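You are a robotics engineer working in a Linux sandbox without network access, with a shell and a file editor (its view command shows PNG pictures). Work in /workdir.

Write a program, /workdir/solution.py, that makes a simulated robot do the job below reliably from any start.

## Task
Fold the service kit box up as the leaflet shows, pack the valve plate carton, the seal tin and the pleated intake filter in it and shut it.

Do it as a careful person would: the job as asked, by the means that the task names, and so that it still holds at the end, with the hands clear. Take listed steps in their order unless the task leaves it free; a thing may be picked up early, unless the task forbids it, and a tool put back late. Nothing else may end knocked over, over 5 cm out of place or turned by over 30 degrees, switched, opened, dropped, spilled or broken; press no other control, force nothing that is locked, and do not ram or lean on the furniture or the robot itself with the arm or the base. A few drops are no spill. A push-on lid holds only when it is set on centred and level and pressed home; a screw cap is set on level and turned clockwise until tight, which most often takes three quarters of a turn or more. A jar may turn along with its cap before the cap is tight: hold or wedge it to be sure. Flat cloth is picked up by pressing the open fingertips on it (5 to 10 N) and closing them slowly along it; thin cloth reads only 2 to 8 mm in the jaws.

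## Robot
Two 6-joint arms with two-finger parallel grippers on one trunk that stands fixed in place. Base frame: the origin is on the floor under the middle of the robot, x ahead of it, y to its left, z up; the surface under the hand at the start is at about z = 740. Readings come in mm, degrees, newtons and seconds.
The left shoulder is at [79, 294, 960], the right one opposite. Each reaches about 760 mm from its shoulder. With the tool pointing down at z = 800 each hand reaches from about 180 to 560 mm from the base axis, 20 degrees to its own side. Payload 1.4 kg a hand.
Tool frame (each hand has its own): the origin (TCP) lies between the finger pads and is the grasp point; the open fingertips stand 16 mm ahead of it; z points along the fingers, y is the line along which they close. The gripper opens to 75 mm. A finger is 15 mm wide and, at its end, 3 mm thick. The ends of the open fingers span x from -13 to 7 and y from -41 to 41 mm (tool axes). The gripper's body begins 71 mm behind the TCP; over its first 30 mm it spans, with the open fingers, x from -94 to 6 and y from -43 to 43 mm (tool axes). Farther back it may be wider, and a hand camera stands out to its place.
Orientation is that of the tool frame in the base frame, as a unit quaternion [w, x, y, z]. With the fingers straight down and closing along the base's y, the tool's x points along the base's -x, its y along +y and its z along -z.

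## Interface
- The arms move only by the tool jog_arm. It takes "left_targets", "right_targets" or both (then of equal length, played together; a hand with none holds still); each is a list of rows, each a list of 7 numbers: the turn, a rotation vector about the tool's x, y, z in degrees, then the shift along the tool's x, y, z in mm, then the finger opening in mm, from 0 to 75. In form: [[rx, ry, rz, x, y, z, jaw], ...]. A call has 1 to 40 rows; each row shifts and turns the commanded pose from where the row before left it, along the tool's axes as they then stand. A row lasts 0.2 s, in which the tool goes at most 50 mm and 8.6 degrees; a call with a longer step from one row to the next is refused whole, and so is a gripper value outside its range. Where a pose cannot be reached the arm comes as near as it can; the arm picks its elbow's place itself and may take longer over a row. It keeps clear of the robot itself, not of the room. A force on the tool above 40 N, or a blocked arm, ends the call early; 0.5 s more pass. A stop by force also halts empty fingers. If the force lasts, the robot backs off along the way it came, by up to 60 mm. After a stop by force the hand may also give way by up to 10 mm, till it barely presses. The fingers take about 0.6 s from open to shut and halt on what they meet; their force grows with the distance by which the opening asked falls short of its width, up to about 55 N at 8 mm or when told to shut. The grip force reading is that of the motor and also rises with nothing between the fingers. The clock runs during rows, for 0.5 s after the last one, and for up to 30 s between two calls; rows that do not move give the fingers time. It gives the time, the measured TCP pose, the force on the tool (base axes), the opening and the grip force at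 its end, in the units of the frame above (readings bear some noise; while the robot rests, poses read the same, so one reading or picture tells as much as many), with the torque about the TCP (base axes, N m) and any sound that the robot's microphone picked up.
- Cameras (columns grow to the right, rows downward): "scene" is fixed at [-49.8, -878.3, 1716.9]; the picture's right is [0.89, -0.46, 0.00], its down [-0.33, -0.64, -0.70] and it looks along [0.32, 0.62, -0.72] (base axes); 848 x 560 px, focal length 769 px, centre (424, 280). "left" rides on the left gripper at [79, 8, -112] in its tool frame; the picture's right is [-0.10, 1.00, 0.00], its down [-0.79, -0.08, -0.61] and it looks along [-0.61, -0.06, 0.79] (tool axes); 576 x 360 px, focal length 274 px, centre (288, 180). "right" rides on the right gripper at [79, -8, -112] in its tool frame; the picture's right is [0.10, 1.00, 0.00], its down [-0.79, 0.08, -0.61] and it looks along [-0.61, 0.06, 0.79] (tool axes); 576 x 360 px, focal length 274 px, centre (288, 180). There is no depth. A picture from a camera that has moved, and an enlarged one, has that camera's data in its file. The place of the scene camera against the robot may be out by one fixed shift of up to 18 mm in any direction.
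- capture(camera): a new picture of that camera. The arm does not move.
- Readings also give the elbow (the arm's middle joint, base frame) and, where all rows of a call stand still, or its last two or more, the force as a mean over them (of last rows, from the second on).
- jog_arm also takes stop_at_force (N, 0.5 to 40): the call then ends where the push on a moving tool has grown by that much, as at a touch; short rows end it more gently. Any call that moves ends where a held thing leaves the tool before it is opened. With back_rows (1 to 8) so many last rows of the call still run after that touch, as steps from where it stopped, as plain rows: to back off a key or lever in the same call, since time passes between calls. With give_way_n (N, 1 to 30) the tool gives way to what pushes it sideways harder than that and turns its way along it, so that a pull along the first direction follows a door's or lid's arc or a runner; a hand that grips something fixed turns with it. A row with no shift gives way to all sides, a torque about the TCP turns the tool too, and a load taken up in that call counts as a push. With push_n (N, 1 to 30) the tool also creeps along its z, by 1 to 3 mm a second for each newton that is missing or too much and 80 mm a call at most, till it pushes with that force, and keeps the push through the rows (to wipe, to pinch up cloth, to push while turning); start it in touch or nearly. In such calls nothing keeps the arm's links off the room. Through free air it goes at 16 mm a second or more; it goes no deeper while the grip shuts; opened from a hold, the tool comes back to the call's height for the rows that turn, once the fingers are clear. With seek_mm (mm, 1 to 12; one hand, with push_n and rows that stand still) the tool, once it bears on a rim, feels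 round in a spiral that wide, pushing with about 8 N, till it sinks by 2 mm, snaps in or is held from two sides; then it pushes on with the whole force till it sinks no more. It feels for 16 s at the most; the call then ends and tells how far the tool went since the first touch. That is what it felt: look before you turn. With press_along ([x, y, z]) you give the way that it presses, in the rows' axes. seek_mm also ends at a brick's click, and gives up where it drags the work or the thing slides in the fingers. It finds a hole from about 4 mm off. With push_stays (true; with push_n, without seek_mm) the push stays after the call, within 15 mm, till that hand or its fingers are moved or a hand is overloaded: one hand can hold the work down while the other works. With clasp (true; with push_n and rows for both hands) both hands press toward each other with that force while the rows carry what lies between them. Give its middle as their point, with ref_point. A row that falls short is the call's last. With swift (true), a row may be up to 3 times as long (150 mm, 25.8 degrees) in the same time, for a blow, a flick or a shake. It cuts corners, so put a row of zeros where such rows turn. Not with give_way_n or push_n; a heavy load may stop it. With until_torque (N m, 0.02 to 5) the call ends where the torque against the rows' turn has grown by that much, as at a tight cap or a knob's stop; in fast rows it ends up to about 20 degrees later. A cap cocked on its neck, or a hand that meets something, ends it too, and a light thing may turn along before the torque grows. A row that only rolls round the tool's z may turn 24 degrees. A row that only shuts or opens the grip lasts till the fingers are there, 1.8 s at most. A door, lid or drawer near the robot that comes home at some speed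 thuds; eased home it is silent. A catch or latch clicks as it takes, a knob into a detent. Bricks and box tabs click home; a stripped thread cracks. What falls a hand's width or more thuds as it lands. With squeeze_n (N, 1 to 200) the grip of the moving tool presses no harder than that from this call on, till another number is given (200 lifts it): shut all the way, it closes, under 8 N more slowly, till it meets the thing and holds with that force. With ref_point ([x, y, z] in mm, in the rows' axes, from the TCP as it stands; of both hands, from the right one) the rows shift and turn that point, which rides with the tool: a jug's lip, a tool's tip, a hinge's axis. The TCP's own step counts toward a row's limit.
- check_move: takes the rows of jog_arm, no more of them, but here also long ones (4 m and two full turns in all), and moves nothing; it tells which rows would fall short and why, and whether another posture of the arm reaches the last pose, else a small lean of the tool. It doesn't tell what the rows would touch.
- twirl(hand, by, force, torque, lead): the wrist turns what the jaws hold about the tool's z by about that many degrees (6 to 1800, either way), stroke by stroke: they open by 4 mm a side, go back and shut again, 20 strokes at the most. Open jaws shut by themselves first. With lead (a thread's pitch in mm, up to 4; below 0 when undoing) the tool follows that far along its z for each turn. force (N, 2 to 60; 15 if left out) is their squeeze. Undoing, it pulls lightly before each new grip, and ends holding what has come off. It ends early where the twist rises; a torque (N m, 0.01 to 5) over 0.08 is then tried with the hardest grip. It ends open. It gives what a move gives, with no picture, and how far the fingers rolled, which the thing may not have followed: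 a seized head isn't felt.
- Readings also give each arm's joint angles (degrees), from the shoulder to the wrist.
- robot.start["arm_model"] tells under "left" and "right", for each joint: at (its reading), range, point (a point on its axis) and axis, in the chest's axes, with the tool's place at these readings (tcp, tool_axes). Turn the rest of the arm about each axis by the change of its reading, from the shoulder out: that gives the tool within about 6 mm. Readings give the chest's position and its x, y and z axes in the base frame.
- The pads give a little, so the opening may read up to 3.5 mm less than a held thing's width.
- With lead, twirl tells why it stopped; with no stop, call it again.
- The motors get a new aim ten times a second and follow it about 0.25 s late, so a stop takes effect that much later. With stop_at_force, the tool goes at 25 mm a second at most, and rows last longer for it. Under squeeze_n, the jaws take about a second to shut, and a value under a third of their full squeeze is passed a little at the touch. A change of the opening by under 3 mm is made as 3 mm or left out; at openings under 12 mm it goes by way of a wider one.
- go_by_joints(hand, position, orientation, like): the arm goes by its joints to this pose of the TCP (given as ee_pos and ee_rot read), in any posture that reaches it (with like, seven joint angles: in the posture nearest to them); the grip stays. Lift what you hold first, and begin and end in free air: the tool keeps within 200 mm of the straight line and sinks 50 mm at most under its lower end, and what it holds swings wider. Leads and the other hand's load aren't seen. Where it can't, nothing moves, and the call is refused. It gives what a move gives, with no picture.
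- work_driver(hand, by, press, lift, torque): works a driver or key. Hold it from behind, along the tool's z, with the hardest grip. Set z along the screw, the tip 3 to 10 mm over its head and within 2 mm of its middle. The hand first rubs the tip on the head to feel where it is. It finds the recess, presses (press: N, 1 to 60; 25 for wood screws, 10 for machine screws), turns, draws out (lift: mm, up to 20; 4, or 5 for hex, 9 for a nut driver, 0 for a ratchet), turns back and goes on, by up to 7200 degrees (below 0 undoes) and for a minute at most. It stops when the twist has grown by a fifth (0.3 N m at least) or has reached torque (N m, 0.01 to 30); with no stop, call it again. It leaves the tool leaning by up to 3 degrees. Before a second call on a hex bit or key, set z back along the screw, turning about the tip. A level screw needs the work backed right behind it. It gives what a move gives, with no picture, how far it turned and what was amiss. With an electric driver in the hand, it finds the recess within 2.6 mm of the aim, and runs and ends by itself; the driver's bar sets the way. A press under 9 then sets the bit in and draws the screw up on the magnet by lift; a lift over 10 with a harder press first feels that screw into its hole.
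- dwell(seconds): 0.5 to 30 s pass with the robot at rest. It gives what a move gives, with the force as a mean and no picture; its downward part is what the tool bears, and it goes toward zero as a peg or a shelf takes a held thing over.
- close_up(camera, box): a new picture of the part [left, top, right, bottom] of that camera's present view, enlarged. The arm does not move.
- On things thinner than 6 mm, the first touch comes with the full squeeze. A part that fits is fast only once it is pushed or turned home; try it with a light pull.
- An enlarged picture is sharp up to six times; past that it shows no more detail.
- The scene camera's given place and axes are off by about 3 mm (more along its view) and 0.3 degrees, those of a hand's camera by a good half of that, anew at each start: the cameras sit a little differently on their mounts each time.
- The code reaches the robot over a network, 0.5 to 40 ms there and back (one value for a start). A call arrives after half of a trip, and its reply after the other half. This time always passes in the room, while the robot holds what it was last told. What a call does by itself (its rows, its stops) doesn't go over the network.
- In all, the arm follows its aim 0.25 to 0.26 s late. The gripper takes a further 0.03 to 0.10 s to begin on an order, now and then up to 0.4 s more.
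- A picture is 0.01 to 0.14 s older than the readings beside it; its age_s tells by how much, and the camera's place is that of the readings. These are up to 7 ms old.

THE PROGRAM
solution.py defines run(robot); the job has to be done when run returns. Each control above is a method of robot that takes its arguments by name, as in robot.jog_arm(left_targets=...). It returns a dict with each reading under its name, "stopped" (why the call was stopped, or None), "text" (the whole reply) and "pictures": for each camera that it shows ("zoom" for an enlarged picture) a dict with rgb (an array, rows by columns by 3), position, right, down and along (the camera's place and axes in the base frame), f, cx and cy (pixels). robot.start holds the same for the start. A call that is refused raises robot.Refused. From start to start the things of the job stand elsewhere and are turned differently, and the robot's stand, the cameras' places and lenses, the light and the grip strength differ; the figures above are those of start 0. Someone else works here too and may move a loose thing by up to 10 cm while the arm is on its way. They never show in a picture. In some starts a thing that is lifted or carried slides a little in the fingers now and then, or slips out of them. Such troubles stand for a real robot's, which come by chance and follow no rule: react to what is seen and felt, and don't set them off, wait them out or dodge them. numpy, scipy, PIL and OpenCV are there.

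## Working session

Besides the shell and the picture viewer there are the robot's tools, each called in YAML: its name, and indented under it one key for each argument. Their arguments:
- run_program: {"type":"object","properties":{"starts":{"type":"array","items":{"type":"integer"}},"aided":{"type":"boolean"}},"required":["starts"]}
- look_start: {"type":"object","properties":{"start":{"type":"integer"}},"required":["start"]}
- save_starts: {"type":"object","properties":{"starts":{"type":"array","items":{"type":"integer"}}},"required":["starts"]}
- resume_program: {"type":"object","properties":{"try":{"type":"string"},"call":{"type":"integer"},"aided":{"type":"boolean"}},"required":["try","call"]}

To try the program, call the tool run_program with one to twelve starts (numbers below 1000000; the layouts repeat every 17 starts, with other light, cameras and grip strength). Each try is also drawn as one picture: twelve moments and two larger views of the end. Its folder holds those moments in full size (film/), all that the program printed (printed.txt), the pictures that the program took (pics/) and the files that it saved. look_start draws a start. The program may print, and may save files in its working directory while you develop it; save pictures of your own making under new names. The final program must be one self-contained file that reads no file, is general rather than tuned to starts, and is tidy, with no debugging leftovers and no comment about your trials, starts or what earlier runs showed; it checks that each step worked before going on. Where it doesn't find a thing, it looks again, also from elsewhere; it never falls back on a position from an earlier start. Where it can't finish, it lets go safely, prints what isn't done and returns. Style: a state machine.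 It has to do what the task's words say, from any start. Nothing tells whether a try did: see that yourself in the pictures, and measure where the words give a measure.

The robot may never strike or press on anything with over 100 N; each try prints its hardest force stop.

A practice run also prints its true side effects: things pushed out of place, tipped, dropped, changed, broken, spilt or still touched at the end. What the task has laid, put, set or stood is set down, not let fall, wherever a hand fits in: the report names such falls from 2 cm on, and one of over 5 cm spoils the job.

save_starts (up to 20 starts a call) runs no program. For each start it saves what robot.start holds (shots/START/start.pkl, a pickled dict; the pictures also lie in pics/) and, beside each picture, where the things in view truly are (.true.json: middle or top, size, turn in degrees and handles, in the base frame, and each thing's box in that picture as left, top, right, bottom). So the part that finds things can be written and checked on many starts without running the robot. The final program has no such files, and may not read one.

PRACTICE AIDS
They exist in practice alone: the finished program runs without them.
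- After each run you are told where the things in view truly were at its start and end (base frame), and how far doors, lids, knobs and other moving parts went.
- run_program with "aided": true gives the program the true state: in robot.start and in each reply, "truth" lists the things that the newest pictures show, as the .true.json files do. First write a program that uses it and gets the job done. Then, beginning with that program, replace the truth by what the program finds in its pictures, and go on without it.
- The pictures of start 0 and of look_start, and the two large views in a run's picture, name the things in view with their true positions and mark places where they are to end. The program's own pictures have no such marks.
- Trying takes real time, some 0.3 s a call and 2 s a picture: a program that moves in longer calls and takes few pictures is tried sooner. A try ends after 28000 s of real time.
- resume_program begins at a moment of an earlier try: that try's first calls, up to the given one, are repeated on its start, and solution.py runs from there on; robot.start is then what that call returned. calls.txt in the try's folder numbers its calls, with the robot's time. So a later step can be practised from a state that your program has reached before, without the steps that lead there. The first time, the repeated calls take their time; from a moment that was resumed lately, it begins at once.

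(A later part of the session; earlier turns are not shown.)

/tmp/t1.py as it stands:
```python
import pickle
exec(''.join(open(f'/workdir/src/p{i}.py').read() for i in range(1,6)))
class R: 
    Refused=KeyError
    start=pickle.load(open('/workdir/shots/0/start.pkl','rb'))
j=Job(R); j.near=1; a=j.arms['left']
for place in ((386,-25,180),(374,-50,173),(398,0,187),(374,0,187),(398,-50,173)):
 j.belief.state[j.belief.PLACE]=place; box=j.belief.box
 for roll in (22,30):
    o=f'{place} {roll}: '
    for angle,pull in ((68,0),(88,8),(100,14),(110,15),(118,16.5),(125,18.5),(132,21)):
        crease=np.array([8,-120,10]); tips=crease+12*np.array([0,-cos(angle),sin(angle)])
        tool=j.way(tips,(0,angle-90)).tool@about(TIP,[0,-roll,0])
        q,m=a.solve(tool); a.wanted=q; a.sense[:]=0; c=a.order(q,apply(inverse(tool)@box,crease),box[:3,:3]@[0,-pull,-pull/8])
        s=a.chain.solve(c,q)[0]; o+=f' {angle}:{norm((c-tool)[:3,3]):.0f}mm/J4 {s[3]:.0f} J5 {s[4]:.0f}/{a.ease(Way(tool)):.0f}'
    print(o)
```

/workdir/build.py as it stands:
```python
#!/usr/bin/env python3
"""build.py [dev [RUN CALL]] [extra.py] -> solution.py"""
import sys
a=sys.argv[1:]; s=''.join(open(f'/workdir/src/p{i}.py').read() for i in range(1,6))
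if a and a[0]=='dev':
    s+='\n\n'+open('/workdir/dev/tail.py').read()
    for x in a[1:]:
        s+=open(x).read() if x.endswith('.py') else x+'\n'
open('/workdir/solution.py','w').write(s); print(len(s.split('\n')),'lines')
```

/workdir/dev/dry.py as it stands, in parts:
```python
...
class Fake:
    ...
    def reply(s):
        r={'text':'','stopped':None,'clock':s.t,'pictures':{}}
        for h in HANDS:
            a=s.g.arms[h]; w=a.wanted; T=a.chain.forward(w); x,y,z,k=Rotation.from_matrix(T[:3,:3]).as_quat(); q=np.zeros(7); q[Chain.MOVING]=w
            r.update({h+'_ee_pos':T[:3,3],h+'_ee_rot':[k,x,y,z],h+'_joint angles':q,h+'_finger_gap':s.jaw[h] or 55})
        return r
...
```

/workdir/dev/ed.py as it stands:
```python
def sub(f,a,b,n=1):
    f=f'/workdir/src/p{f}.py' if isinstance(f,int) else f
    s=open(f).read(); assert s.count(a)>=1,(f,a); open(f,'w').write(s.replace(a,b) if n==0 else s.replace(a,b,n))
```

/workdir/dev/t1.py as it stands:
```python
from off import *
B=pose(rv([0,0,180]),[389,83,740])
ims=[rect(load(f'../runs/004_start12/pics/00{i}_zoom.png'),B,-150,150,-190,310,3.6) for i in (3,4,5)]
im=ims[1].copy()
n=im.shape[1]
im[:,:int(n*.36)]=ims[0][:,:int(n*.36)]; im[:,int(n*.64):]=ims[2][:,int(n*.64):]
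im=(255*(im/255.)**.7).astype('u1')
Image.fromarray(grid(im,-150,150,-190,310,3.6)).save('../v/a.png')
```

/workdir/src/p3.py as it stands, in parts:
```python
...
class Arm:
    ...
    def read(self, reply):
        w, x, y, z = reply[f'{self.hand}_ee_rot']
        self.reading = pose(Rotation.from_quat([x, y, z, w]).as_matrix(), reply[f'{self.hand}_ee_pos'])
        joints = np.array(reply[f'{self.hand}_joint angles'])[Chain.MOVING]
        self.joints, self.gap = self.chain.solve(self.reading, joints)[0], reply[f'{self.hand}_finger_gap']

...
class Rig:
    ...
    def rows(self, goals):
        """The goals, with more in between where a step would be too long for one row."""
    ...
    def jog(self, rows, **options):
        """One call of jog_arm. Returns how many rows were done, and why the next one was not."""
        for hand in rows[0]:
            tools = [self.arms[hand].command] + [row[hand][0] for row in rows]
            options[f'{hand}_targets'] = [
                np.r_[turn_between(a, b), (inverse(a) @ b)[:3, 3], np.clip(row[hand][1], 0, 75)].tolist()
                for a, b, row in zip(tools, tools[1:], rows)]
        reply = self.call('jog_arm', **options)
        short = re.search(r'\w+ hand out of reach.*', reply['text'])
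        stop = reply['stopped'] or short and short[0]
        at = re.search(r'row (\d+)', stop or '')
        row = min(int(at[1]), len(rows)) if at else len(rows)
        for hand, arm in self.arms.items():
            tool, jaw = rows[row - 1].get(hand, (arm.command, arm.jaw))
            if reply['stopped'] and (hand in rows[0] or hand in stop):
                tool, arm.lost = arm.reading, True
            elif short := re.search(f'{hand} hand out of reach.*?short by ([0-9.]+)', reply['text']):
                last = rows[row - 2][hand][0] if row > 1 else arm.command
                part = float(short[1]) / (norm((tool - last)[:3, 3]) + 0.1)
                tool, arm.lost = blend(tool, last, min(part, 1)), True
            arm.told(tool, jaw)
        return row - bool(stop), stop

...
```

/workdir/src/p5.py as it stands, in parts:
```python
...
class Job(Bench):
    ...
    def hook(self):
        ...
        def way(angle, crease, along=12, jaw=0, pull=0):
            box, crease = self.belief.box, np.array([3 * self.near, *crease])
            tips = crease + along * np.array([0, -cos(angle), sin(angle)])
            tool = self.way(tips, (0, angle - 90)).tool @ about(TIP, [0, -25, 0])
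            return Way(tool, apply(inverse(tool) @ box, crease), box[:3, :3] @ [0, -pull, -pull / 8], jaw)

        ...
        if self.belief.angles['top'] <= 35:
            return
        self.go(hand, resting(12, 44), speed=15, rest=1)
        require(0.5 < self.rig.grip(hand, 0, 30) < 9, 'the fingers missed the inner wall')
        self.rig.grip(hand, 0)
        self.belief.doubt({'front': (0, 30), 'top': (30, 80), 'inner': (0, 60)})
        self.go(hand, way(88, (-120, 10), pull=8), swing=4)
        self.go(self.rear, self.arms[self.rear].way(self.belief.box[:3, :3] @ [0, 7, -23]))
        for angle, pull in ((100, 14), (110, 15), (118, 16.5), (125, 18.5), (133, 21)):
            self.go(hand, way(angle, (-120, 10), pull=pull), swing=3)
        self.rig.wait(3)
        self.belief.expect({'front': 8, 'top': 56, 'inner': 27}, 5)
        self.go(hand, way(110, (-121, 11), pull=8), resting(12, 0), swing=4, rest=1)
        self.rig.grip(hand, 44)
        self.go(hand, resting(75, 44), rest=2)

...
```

```bash
cd /workdir && cut -c1-170 runs/091_start11/log.txt | grep -v "hold:\|park:" | sed -n '/hook$/,$p'
```

```text
== 234 t=420 hook
 236 hook:1524 r[-8,-123,14] e[-5,-2,-4] g44 |
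  look 238 l 149/0 box6,-1,-0 front=14(13) top=57(60)
 242 hook:1524 r[-1,-123,19] e[2,-3,1] g44 |
  look 243 r 233/3 box6,-1,-1
 244 hook:1527 r[0,-123,19] e[3,-3,-1] g44 |
 245 hook:1528 grip r[0,-119,19] e[3,1,-1] g2 |
 246 hook:1529 grip r[0,-119,19] e[3,1,-1] g2 |
 247 hook:1531 r[-1,-124,11] e[2,-4,1] f[0,-8,-1] g2 | front=2 top=78 inner=8
 248 hook:1532 l[-1,154,2] e[0,4,-1] f[0,7,-23] g0 |
  TEXT 249 stopped in row 5 (right hand): the arm was blocked
 249 hook:1534 r[0,-120,12] e[0,0,0] g2 | top=90
TROUBLE 249 stopped in row 5 (right hand): the arm was blocked; the commanded pose is now the measured one
== 249 t=447 hook
 250 withdraw:1173 l[19,109,47] e[19,-41,44] g12 lag[0,4,3,-1,11,-3] |
 252 withdraw:1173 r[1,-124,12] e[0,-4,1] g14 | front=9 top=76 inner=2
END 254 458.1 {'front': 11, 'top': 60, 'inner': 1, 'back': 0, 'lid': 0, 'flap': 0, 'side+': 81, 'side-': 82, 'fe+': 78, 'fe-': 79, 'be+': 90, 'be-': 89, 'wing+': 0, 'wing
```

```bash
cd /workdir && cat > /tmp/e2.py <<'EOF'
exec(open('dev/ed.py').read())
sub(5,"((100, 14), (110, 15), (118, 16.5), (125, 18.5), (133, 21))","((100, 12), (110, 13), (118, 14.2), (125, 15.8), (131, 17.5), (137, 19.5))")
sub(5,"[0, -25, 0]","[0, -26, 0]")
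sub(3,"if reply['stopped'] and (hand in rows[0] or hand in stop):","if reply['stopped']:")
EOF
python /tmp/e2.py; sed -i 's/for roll in (22,30)/for roll in (26,)/; s/((68,0),(88,8),(100,14),(110,15),(118,16.5),(125,18.5),(132,21))/((100, 12), (110, 13), (118, 14.2), (125, 15.8), (131, 17.5), (137, 19.5))/; s/mm\/J4/mm {norm(turn_between(c,tool)):.0f}deg J4/; s/ J5 {s\[4\]:.0f}//; s/\[8,-120,10\]/[3,-120,10]/' /tmp/t1.py; python /tmp/t1.py;  python build.py dev "RESUME='083'" "STOP=lambda j,name: Dev.states>5" "Job.recover=lambda s: (out('TROUBLE',Dev.n,sys.exc_info()[1]), setattr(Dev,'states',9))"
```

```text
(386, -25, 180) 26:  100:88mm 20deg J4 32/25 110:90mm 22deg J4 44/25 118:91mm 23deg J4 54/25 125:91mm 24deg J4 64/25 131:90mm 25deg J4 73/25 137:88mm 25deg J4 83/21
(374, -50, 173) 26:  100:85mm 19deg J4 30/25 110:88mm 21deg J4 41/25 118:89mm 22deg J4 51/25 125:90mm 23deg J4 60/25 131:90mm 24deg J4 69/25 137:89mm 24deg J4 78/25
(398, 0, 187) 26:  100:91mm 21deg J4 34/25 110:92mm 22deg J4 47/25 118:92mm 23deg J4 58/25 125:92mm 24deg J4 68/25 131:90mm 25deg J4 77/25 137:87mm 26deg J4 87/17
(374, 0, 187) 26:  100:92mm 21deg J4 33/22 110:93mm 23deg J4 46/23 118:93mm 24deg J4 58/24 125:93mm 25deg J4 68/24 131:91mm 26deg J4 77/25 137:88mm 26deg J4 87/18
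(398, -50, 173) 26:  100:85mm 19deg J4 30/25 110:88mm 20deg J4 41/25 118:89mm 21deg J4 51/25 125:91mm 23deg J4 60/25 131:91mm 23deg J4 68/25 137:90mm 24deg J4 78/25
1811 lines
```

resume_program:
  try: "083_start11"
  call: 219
  aided: true

```text
start 11: the program ran to its end; ended at 561 s after 105 calls; force stops 0; side effects: none; picture: runs/092_start11/film.png
truly, at the start (base frame, mm): service kit box middle [397.0, -147.0, 741.0], turned -31.0 degrees; valve plate carton middle [313.0, -492.0, 749.0], turned -112.0 degrees; service kit box inside top [398.0, -145.0, 743.0], turned -31.0 degrees; seal tin middle [488.0, 253.0, 750.0], turned -161.0 degrees; pleated intake filter middle [261.0, 148.0, 751.0], turned -36.0 degrees; service kit box front wall middle [348.0, -229.0, 741.0], turned to -0.0 degrees (shut 90.0, open 0.0); service kit box wall top middle [334.0, -253.0, 741.0], turned to -0.0 degrees (shut 90.0, open 0.0); service kit box inner wall middle [321.0, -276.0, 741.0], turned to 0.0 degrees (shut 90.0, open 0.0); service kit box left lid wing middle [408.0, 67.0, 741.0], turned to 0.0 degrees (shut 90.0, open 0.0); service kit box left back ear middle [351.0, -8.0, 741.0], turned to 0.0 degrees (shut 90.0, open 0.0); service kit box right front ear middle [442.0, -287.0, 741.0], turned to -0.0 degrees (shut 90.0, open 0.0); service kit box left front ear middle [253.0, -174.0, 741.0], turned to -0.0 degrees (shut 90.0, open 0.0); service kit box right side middle [492.0, -203.0, 741.0], turned to 0.0 degrees (shut 90.0, open 0.0); service kit box left side middle [302.0, -90.0, 741.0], turned to 0.0 degrees (shut 90.0, open 0.0); service kit box lid middle [493.0, 13.0, 741.0], turned to 0.0 degrees (shut 90.0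, open 0.0); service kit box back wall middle [446.0, -64.0, 741.0], turned to -0.0 degrees (shut 90.0, open 0.0)
truly, at the end (base frame, mm): service kit box middle [379.0, 29.0, 742.0], turned 3.0 degrees; valve plate carton middle [313.0, -492.0, 749.0], turned -112.0 degrees; service kit box inside top [379.0, 30.0, 743.0], turned 3.0 degrees; seal tin middle [557.0, 281.0, 750.0], turned -121.0 degrees; pleated intake filter middle [442.0, 382.0, 751.0], turned -36.0 degrees; service kit box lid flap middle [366.0, 300.0, 742.0], turned to 0.2 degrees (shut 90.0, open 0.0); service kit box left lid wing middle [271.0, 213.0, 746.0], turned to 15.0 degrees (shut 90.0, open 0.0); service kit box lid middle [370.0, 215.0, 741.0], turned to 0.1 degrees (shut 90.0, open 0.0); service kit box right lid wing middle [470.0, 222.0, 742.0], turned to 0.4 degrees (shut 90.0, open 0.0); service kit box back wall middle [375.0, 124.0, 742.0], turned to -0.1 degrees (shut 90.0, open 0.0); service kit box left back ear middle [316.0, 94.0, 766.0], turned to 89.3 degrees (shut 90.0, open 0.0); service kit box right back ear middle [436.0, 100.0, 766.0], turned to 89.7 degrees (shut 90.0, open 0.0); service kit box wall top middle [383.0, -40.0, 791.0], turned to 71.1 degrees (shut 90.0, open 0.0); service kit box front wall middle [383.0, -43.0, 766.0], turned to 89.3 degrees (shut 90.0, open 0.0); service kit box left side middle [292.0, 24.0, 766.0], turned to 88.2 degrees (shut 90.0, open 0.0); service kit box inner wall middle [382.0, -34.0, 768.0], turned to 102.7 degrees (shut 90.0, open 0.0)
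truly, parts that move: service kit box front wall turns from 90 (shut) to 0 (open) degrees: -0 at the start, -0 to 89.8 on the way, 89.3 at the end; service kit box wall top turns from 90 (shut) to 0 (open) degrees: -0 at the start, -0 to 105.5 on the way, 71.1 at the end; service kit box inner wall turns from 90 (shut) to 0 (open) degrees: 0 at the start, 0 to 107.3 on the way, 102.7 at the end; service kit box left lid wing turns from 90 (shut) to 0 (open) degrees: 0 at the start, 0 to 37.1 on the way, 15 at the end; service kit box left back ear turns from 90 (shut) to 0 (open) degrees: 0 at the start, 0 to 89.5 on the way, 89.3 at the end; service kit box right front ear turns from 90 (shut) to 0 (open) degrees: -0 at the start, -0 to 100.4 on the way, 89.6 at the end; service kit box left front ear turns from 90 (shut) to 0 (open) degrees: -0 at the start, -0 to 96.9 on the way, 89.6 at the end; service kit box right side turns from 90 (shut) to 0 (open) degrees: 0 at the start, 0 to 89.5 on the way, 88.2 at the end
end: calls 324 clock 561.3 states 6
```

```bash
cd /workdir && cut -c1-170 runs/092_start11/log.txt | grep -v "hold:\|park:" | sed -n '/hook$/,$p'
```

```text
== 236 t=421 hook
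 238 hook:1524 r[-7,-122,17] e[-4,-1,-1] g44 |
  look 240 l 148/0 box6,-1,-0 front=15(13) top=56(59)
 246 hook:1524 r[-1,-122,18] e[2,-1,-0] g44 |
  look 247 r 234/3 box6,-1,-1
 248 hook:1527 r[-1,-122,19] e[2,-2,-1] g44 |
 249 hook:1528 grip r[0,-120,20] e[3,1,0] g2 |
 250 hook:1529 grip r[0,-120,20] e[3,1,0] g2 |
 251 hook:1531 r[-1,-124,11] e[2,-4,1] f[0,-8,-1] g2 | front=1 top=78 inner=8
 252 hook:1532 l[-2,154,3] e[-1,5,-0] f[0,7,-23] g0 |
 253 hook:1534 r[-2,-125,11] e[1,-5,1] f[0,-12,-1] g2 | top=87 inner=12
 254 hook:1534 r[-1,-124,12] e[2,-4,2] f[0,-13,-2] g2 | top=95
 255 hook:1534 r[-1,-123,13] e[2,-3,3] f[0,-14,-2] g2 | top=101 inner=15
 256 hook:1534 r[-1,-123,13] e[2,-3,3] f[0,-16,-2] g2 | inner=22
 257 hook:1534 r[0,-123,14] e[3,-3,4] f[0,-17,-2] g2 | inner=29
 258 hook:1534 r[0,-125,14] e[3,-5,4] f[0,-19,-2] g2 | top=80 inner=56
 259 hook:1535 wait | top=70 inner=67
 260 hook:1537 r[1,-122,15] e[4,0,1] g2 | front=6 top=54 inner=32
 261 hook:1538 grip r[1,-122,15] e[4,0,1] g44 |
 262 hook:1539 r[1,-118,16] e[4,4,1] g44 |
== 262 t=465 roll
 264 roll:1562 r[-6,-174,73] e[2,-3,2] g75 |
  look 266 l 140/0 box6,0,-0 front=7(6) top=56(54) inner=28(32)
 271 roll:1562 r[-6,-173,74] e[2,-1,3] g75 |
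  look 272 r 237/0 box5,-1,-1
 273 roll:1564 r[-5,-137,6] e[3,2,2] g75 |
 277 roll:1567 r[-5,-117,9] e[3,-1,2] f[0,0,2] g75 | front=8
 278 roll:1568 r[-5,-113,19] e[3,-1,2] f[0,2,4] g75 | front=21
 279 roll:1570 r[-5,-109,27] e[3,-4,1] f[0,2,3] g75 | front=31
 280 roll:1570 r[-5,-104,31] e[3,-7,-2] f[-1,3,3] g75 | front=38
 281 roll:1570 r[-7,-83,42] e[1,4,6] f[-1,5,3] g75 | front=70 side+=78 side-=79 fe+=84 fe-=85
 282 roll:1571 r[-7,-75,45] e[1,5,7] f[-1,5,2] g75 | front=81 top=51 fe+=96 fe-=92
 283 roll:1571 r[-7,-74,45] e[1,6,7] f[-1,6,0] g75 | front=83 fe+=98 fe-=95
 284 roll:1571 r[-7,-73,45] e[1,7,7] f[-1,6,-1] g75 | fe+=100 fe-=97
 285 roll:1573 r[-8,-32,78] e[0,6,6] f[0,5,-1] g60 | top=48 fe+=92 fe-=89
 286 roll:1574 r[-7,-32,54] e[1,4,-2] f[0,2,-4] g48 | top=56 inner=45 side+=84 side-=83
 287 roll:1576 r[-7,-39,30] e[1,-2,-10] f[0,0,-6] g41 | front=87 top=78 inner=56 side+=88 side-=88 fe+=89
 288 roll:1579 r[-8,-45,13] e[0,-1,-14] f[0,0,-8] g35 | top=90 inner=64
 289 roll:1580 r[-8,-59,4] e[0,2,-3] f[0,0,-9] g29 | front=89 top=93
  TEXT 290 stopped in row 2 (right hand): the held thing left the tool
 291 roll:1582 r[-7,-60,5] e[1,3,-2] g27 | top=90 inner=69
 292 roll:1583 grip r[-7,-62,5] e[1,1,-2] g21 | top=85 inner=80
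 293 roll:1584 grip r[-8,-67,6] e[0,-4,-1] g9 | top=73 inner=107
 294 roll:1585 r[-7,-69,6] e[1,0,-2] g9 |
 295 roll:1587 grip r[-7,-69,6] e[1,0,-2] g36 | top=70
 296 roll:1588 r[-7,-70,87] e[1,-1,-3] g36 |
== 296 t=512 seat
 299 seat:1598 r[1,-71,79] e[1,-4,-1] g0 |
  look 301 r 171/0 box5,1,-1 top=90(70) inner=90(106)
 302 seat:1599 r[1,-70,61] e[1,-3,1] g0 |
 303 seat:1600 r[-2,-71,52] e[-2,-4,0] f[0,0,-14] g0 | inner=105
 304 seat:1602 r[4,-67,82] e[4,0,-3] g0 |
== 304 t=529 pry wing- left
 306 pry:1308 l[-56,201,22] e[-2,1,-3] g75 |
  look 307 l 124/0 box5,0,-1 top=90(70) inner=90(105)
 308 pry:1311 l[-53,199,8] e[1,-1,-1] g75 |
 309 pry:1313 l[-53,199,5] e[0,-1,2] f[0,0,-5] g75 |
 310 pry:1314 l[-54,199,5] e[-1,-1,2] f[0,0,-12] g75 |
 311 pry:1315 l[-53,198,4] e[0,-2,1] f[4,0,-20] g75 |
 312 pry:1317 grip l[-54,197,3] e[0,-3,-0] f[4,0,-20] g67 |
 313 pry:1327 l[-58,198,2] e[-2,-2,-1] f[4,0,-25] g67 |
 314 pry:1327 l[-58,198,3] e[-2,-2,-0] f[4,0,-25] g67 | wing-=6
 315 pry:1327 l[-57,198,3] e[-2,-2,-0] f[4,0,-25] g66 | wing-=11
 316 pry:1327 l[-57,198,3] e[-1,-2,-0] f[4,0,-25] g66 | wing-=16
 317 pry:1327 l[-57,198,3] e[-1,-2,0] f[4,0,-25] g66 | wing-=21
 318 pry:1327 l[-56,198,3] e[-1,-2,0] f[4,0,-25] g65 | wing-=26
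 319 pry:1327 l[-55,197,3] e[0,-3,0] f[4,0,-25] g64 | wing-=31
 320 pry:1327 l[-55,197,4] e[0,-3,1] f[4,0,-25] g63 | wing-=37
 321 pry:1329 wait | inner=103
 322 pry:1332 l[-50,200,26] e[0,0,1] g75 | wing-=15
== 322 t=557 pry wing+ left
 323 withdraw:1173 l[-50,201,26] e[0,1,1] g75 |
END 324 561.3 {'front': 89, 'top': 71, 'inner': 103, 'back': 0, 'lid': 0, 'flap': 0, 'side+': 88, 'side-': 88, 'fe+': 90, 'fe-': 90, 'be+': 90, 'be-': 89, 'wing+': 0, 'wi
```

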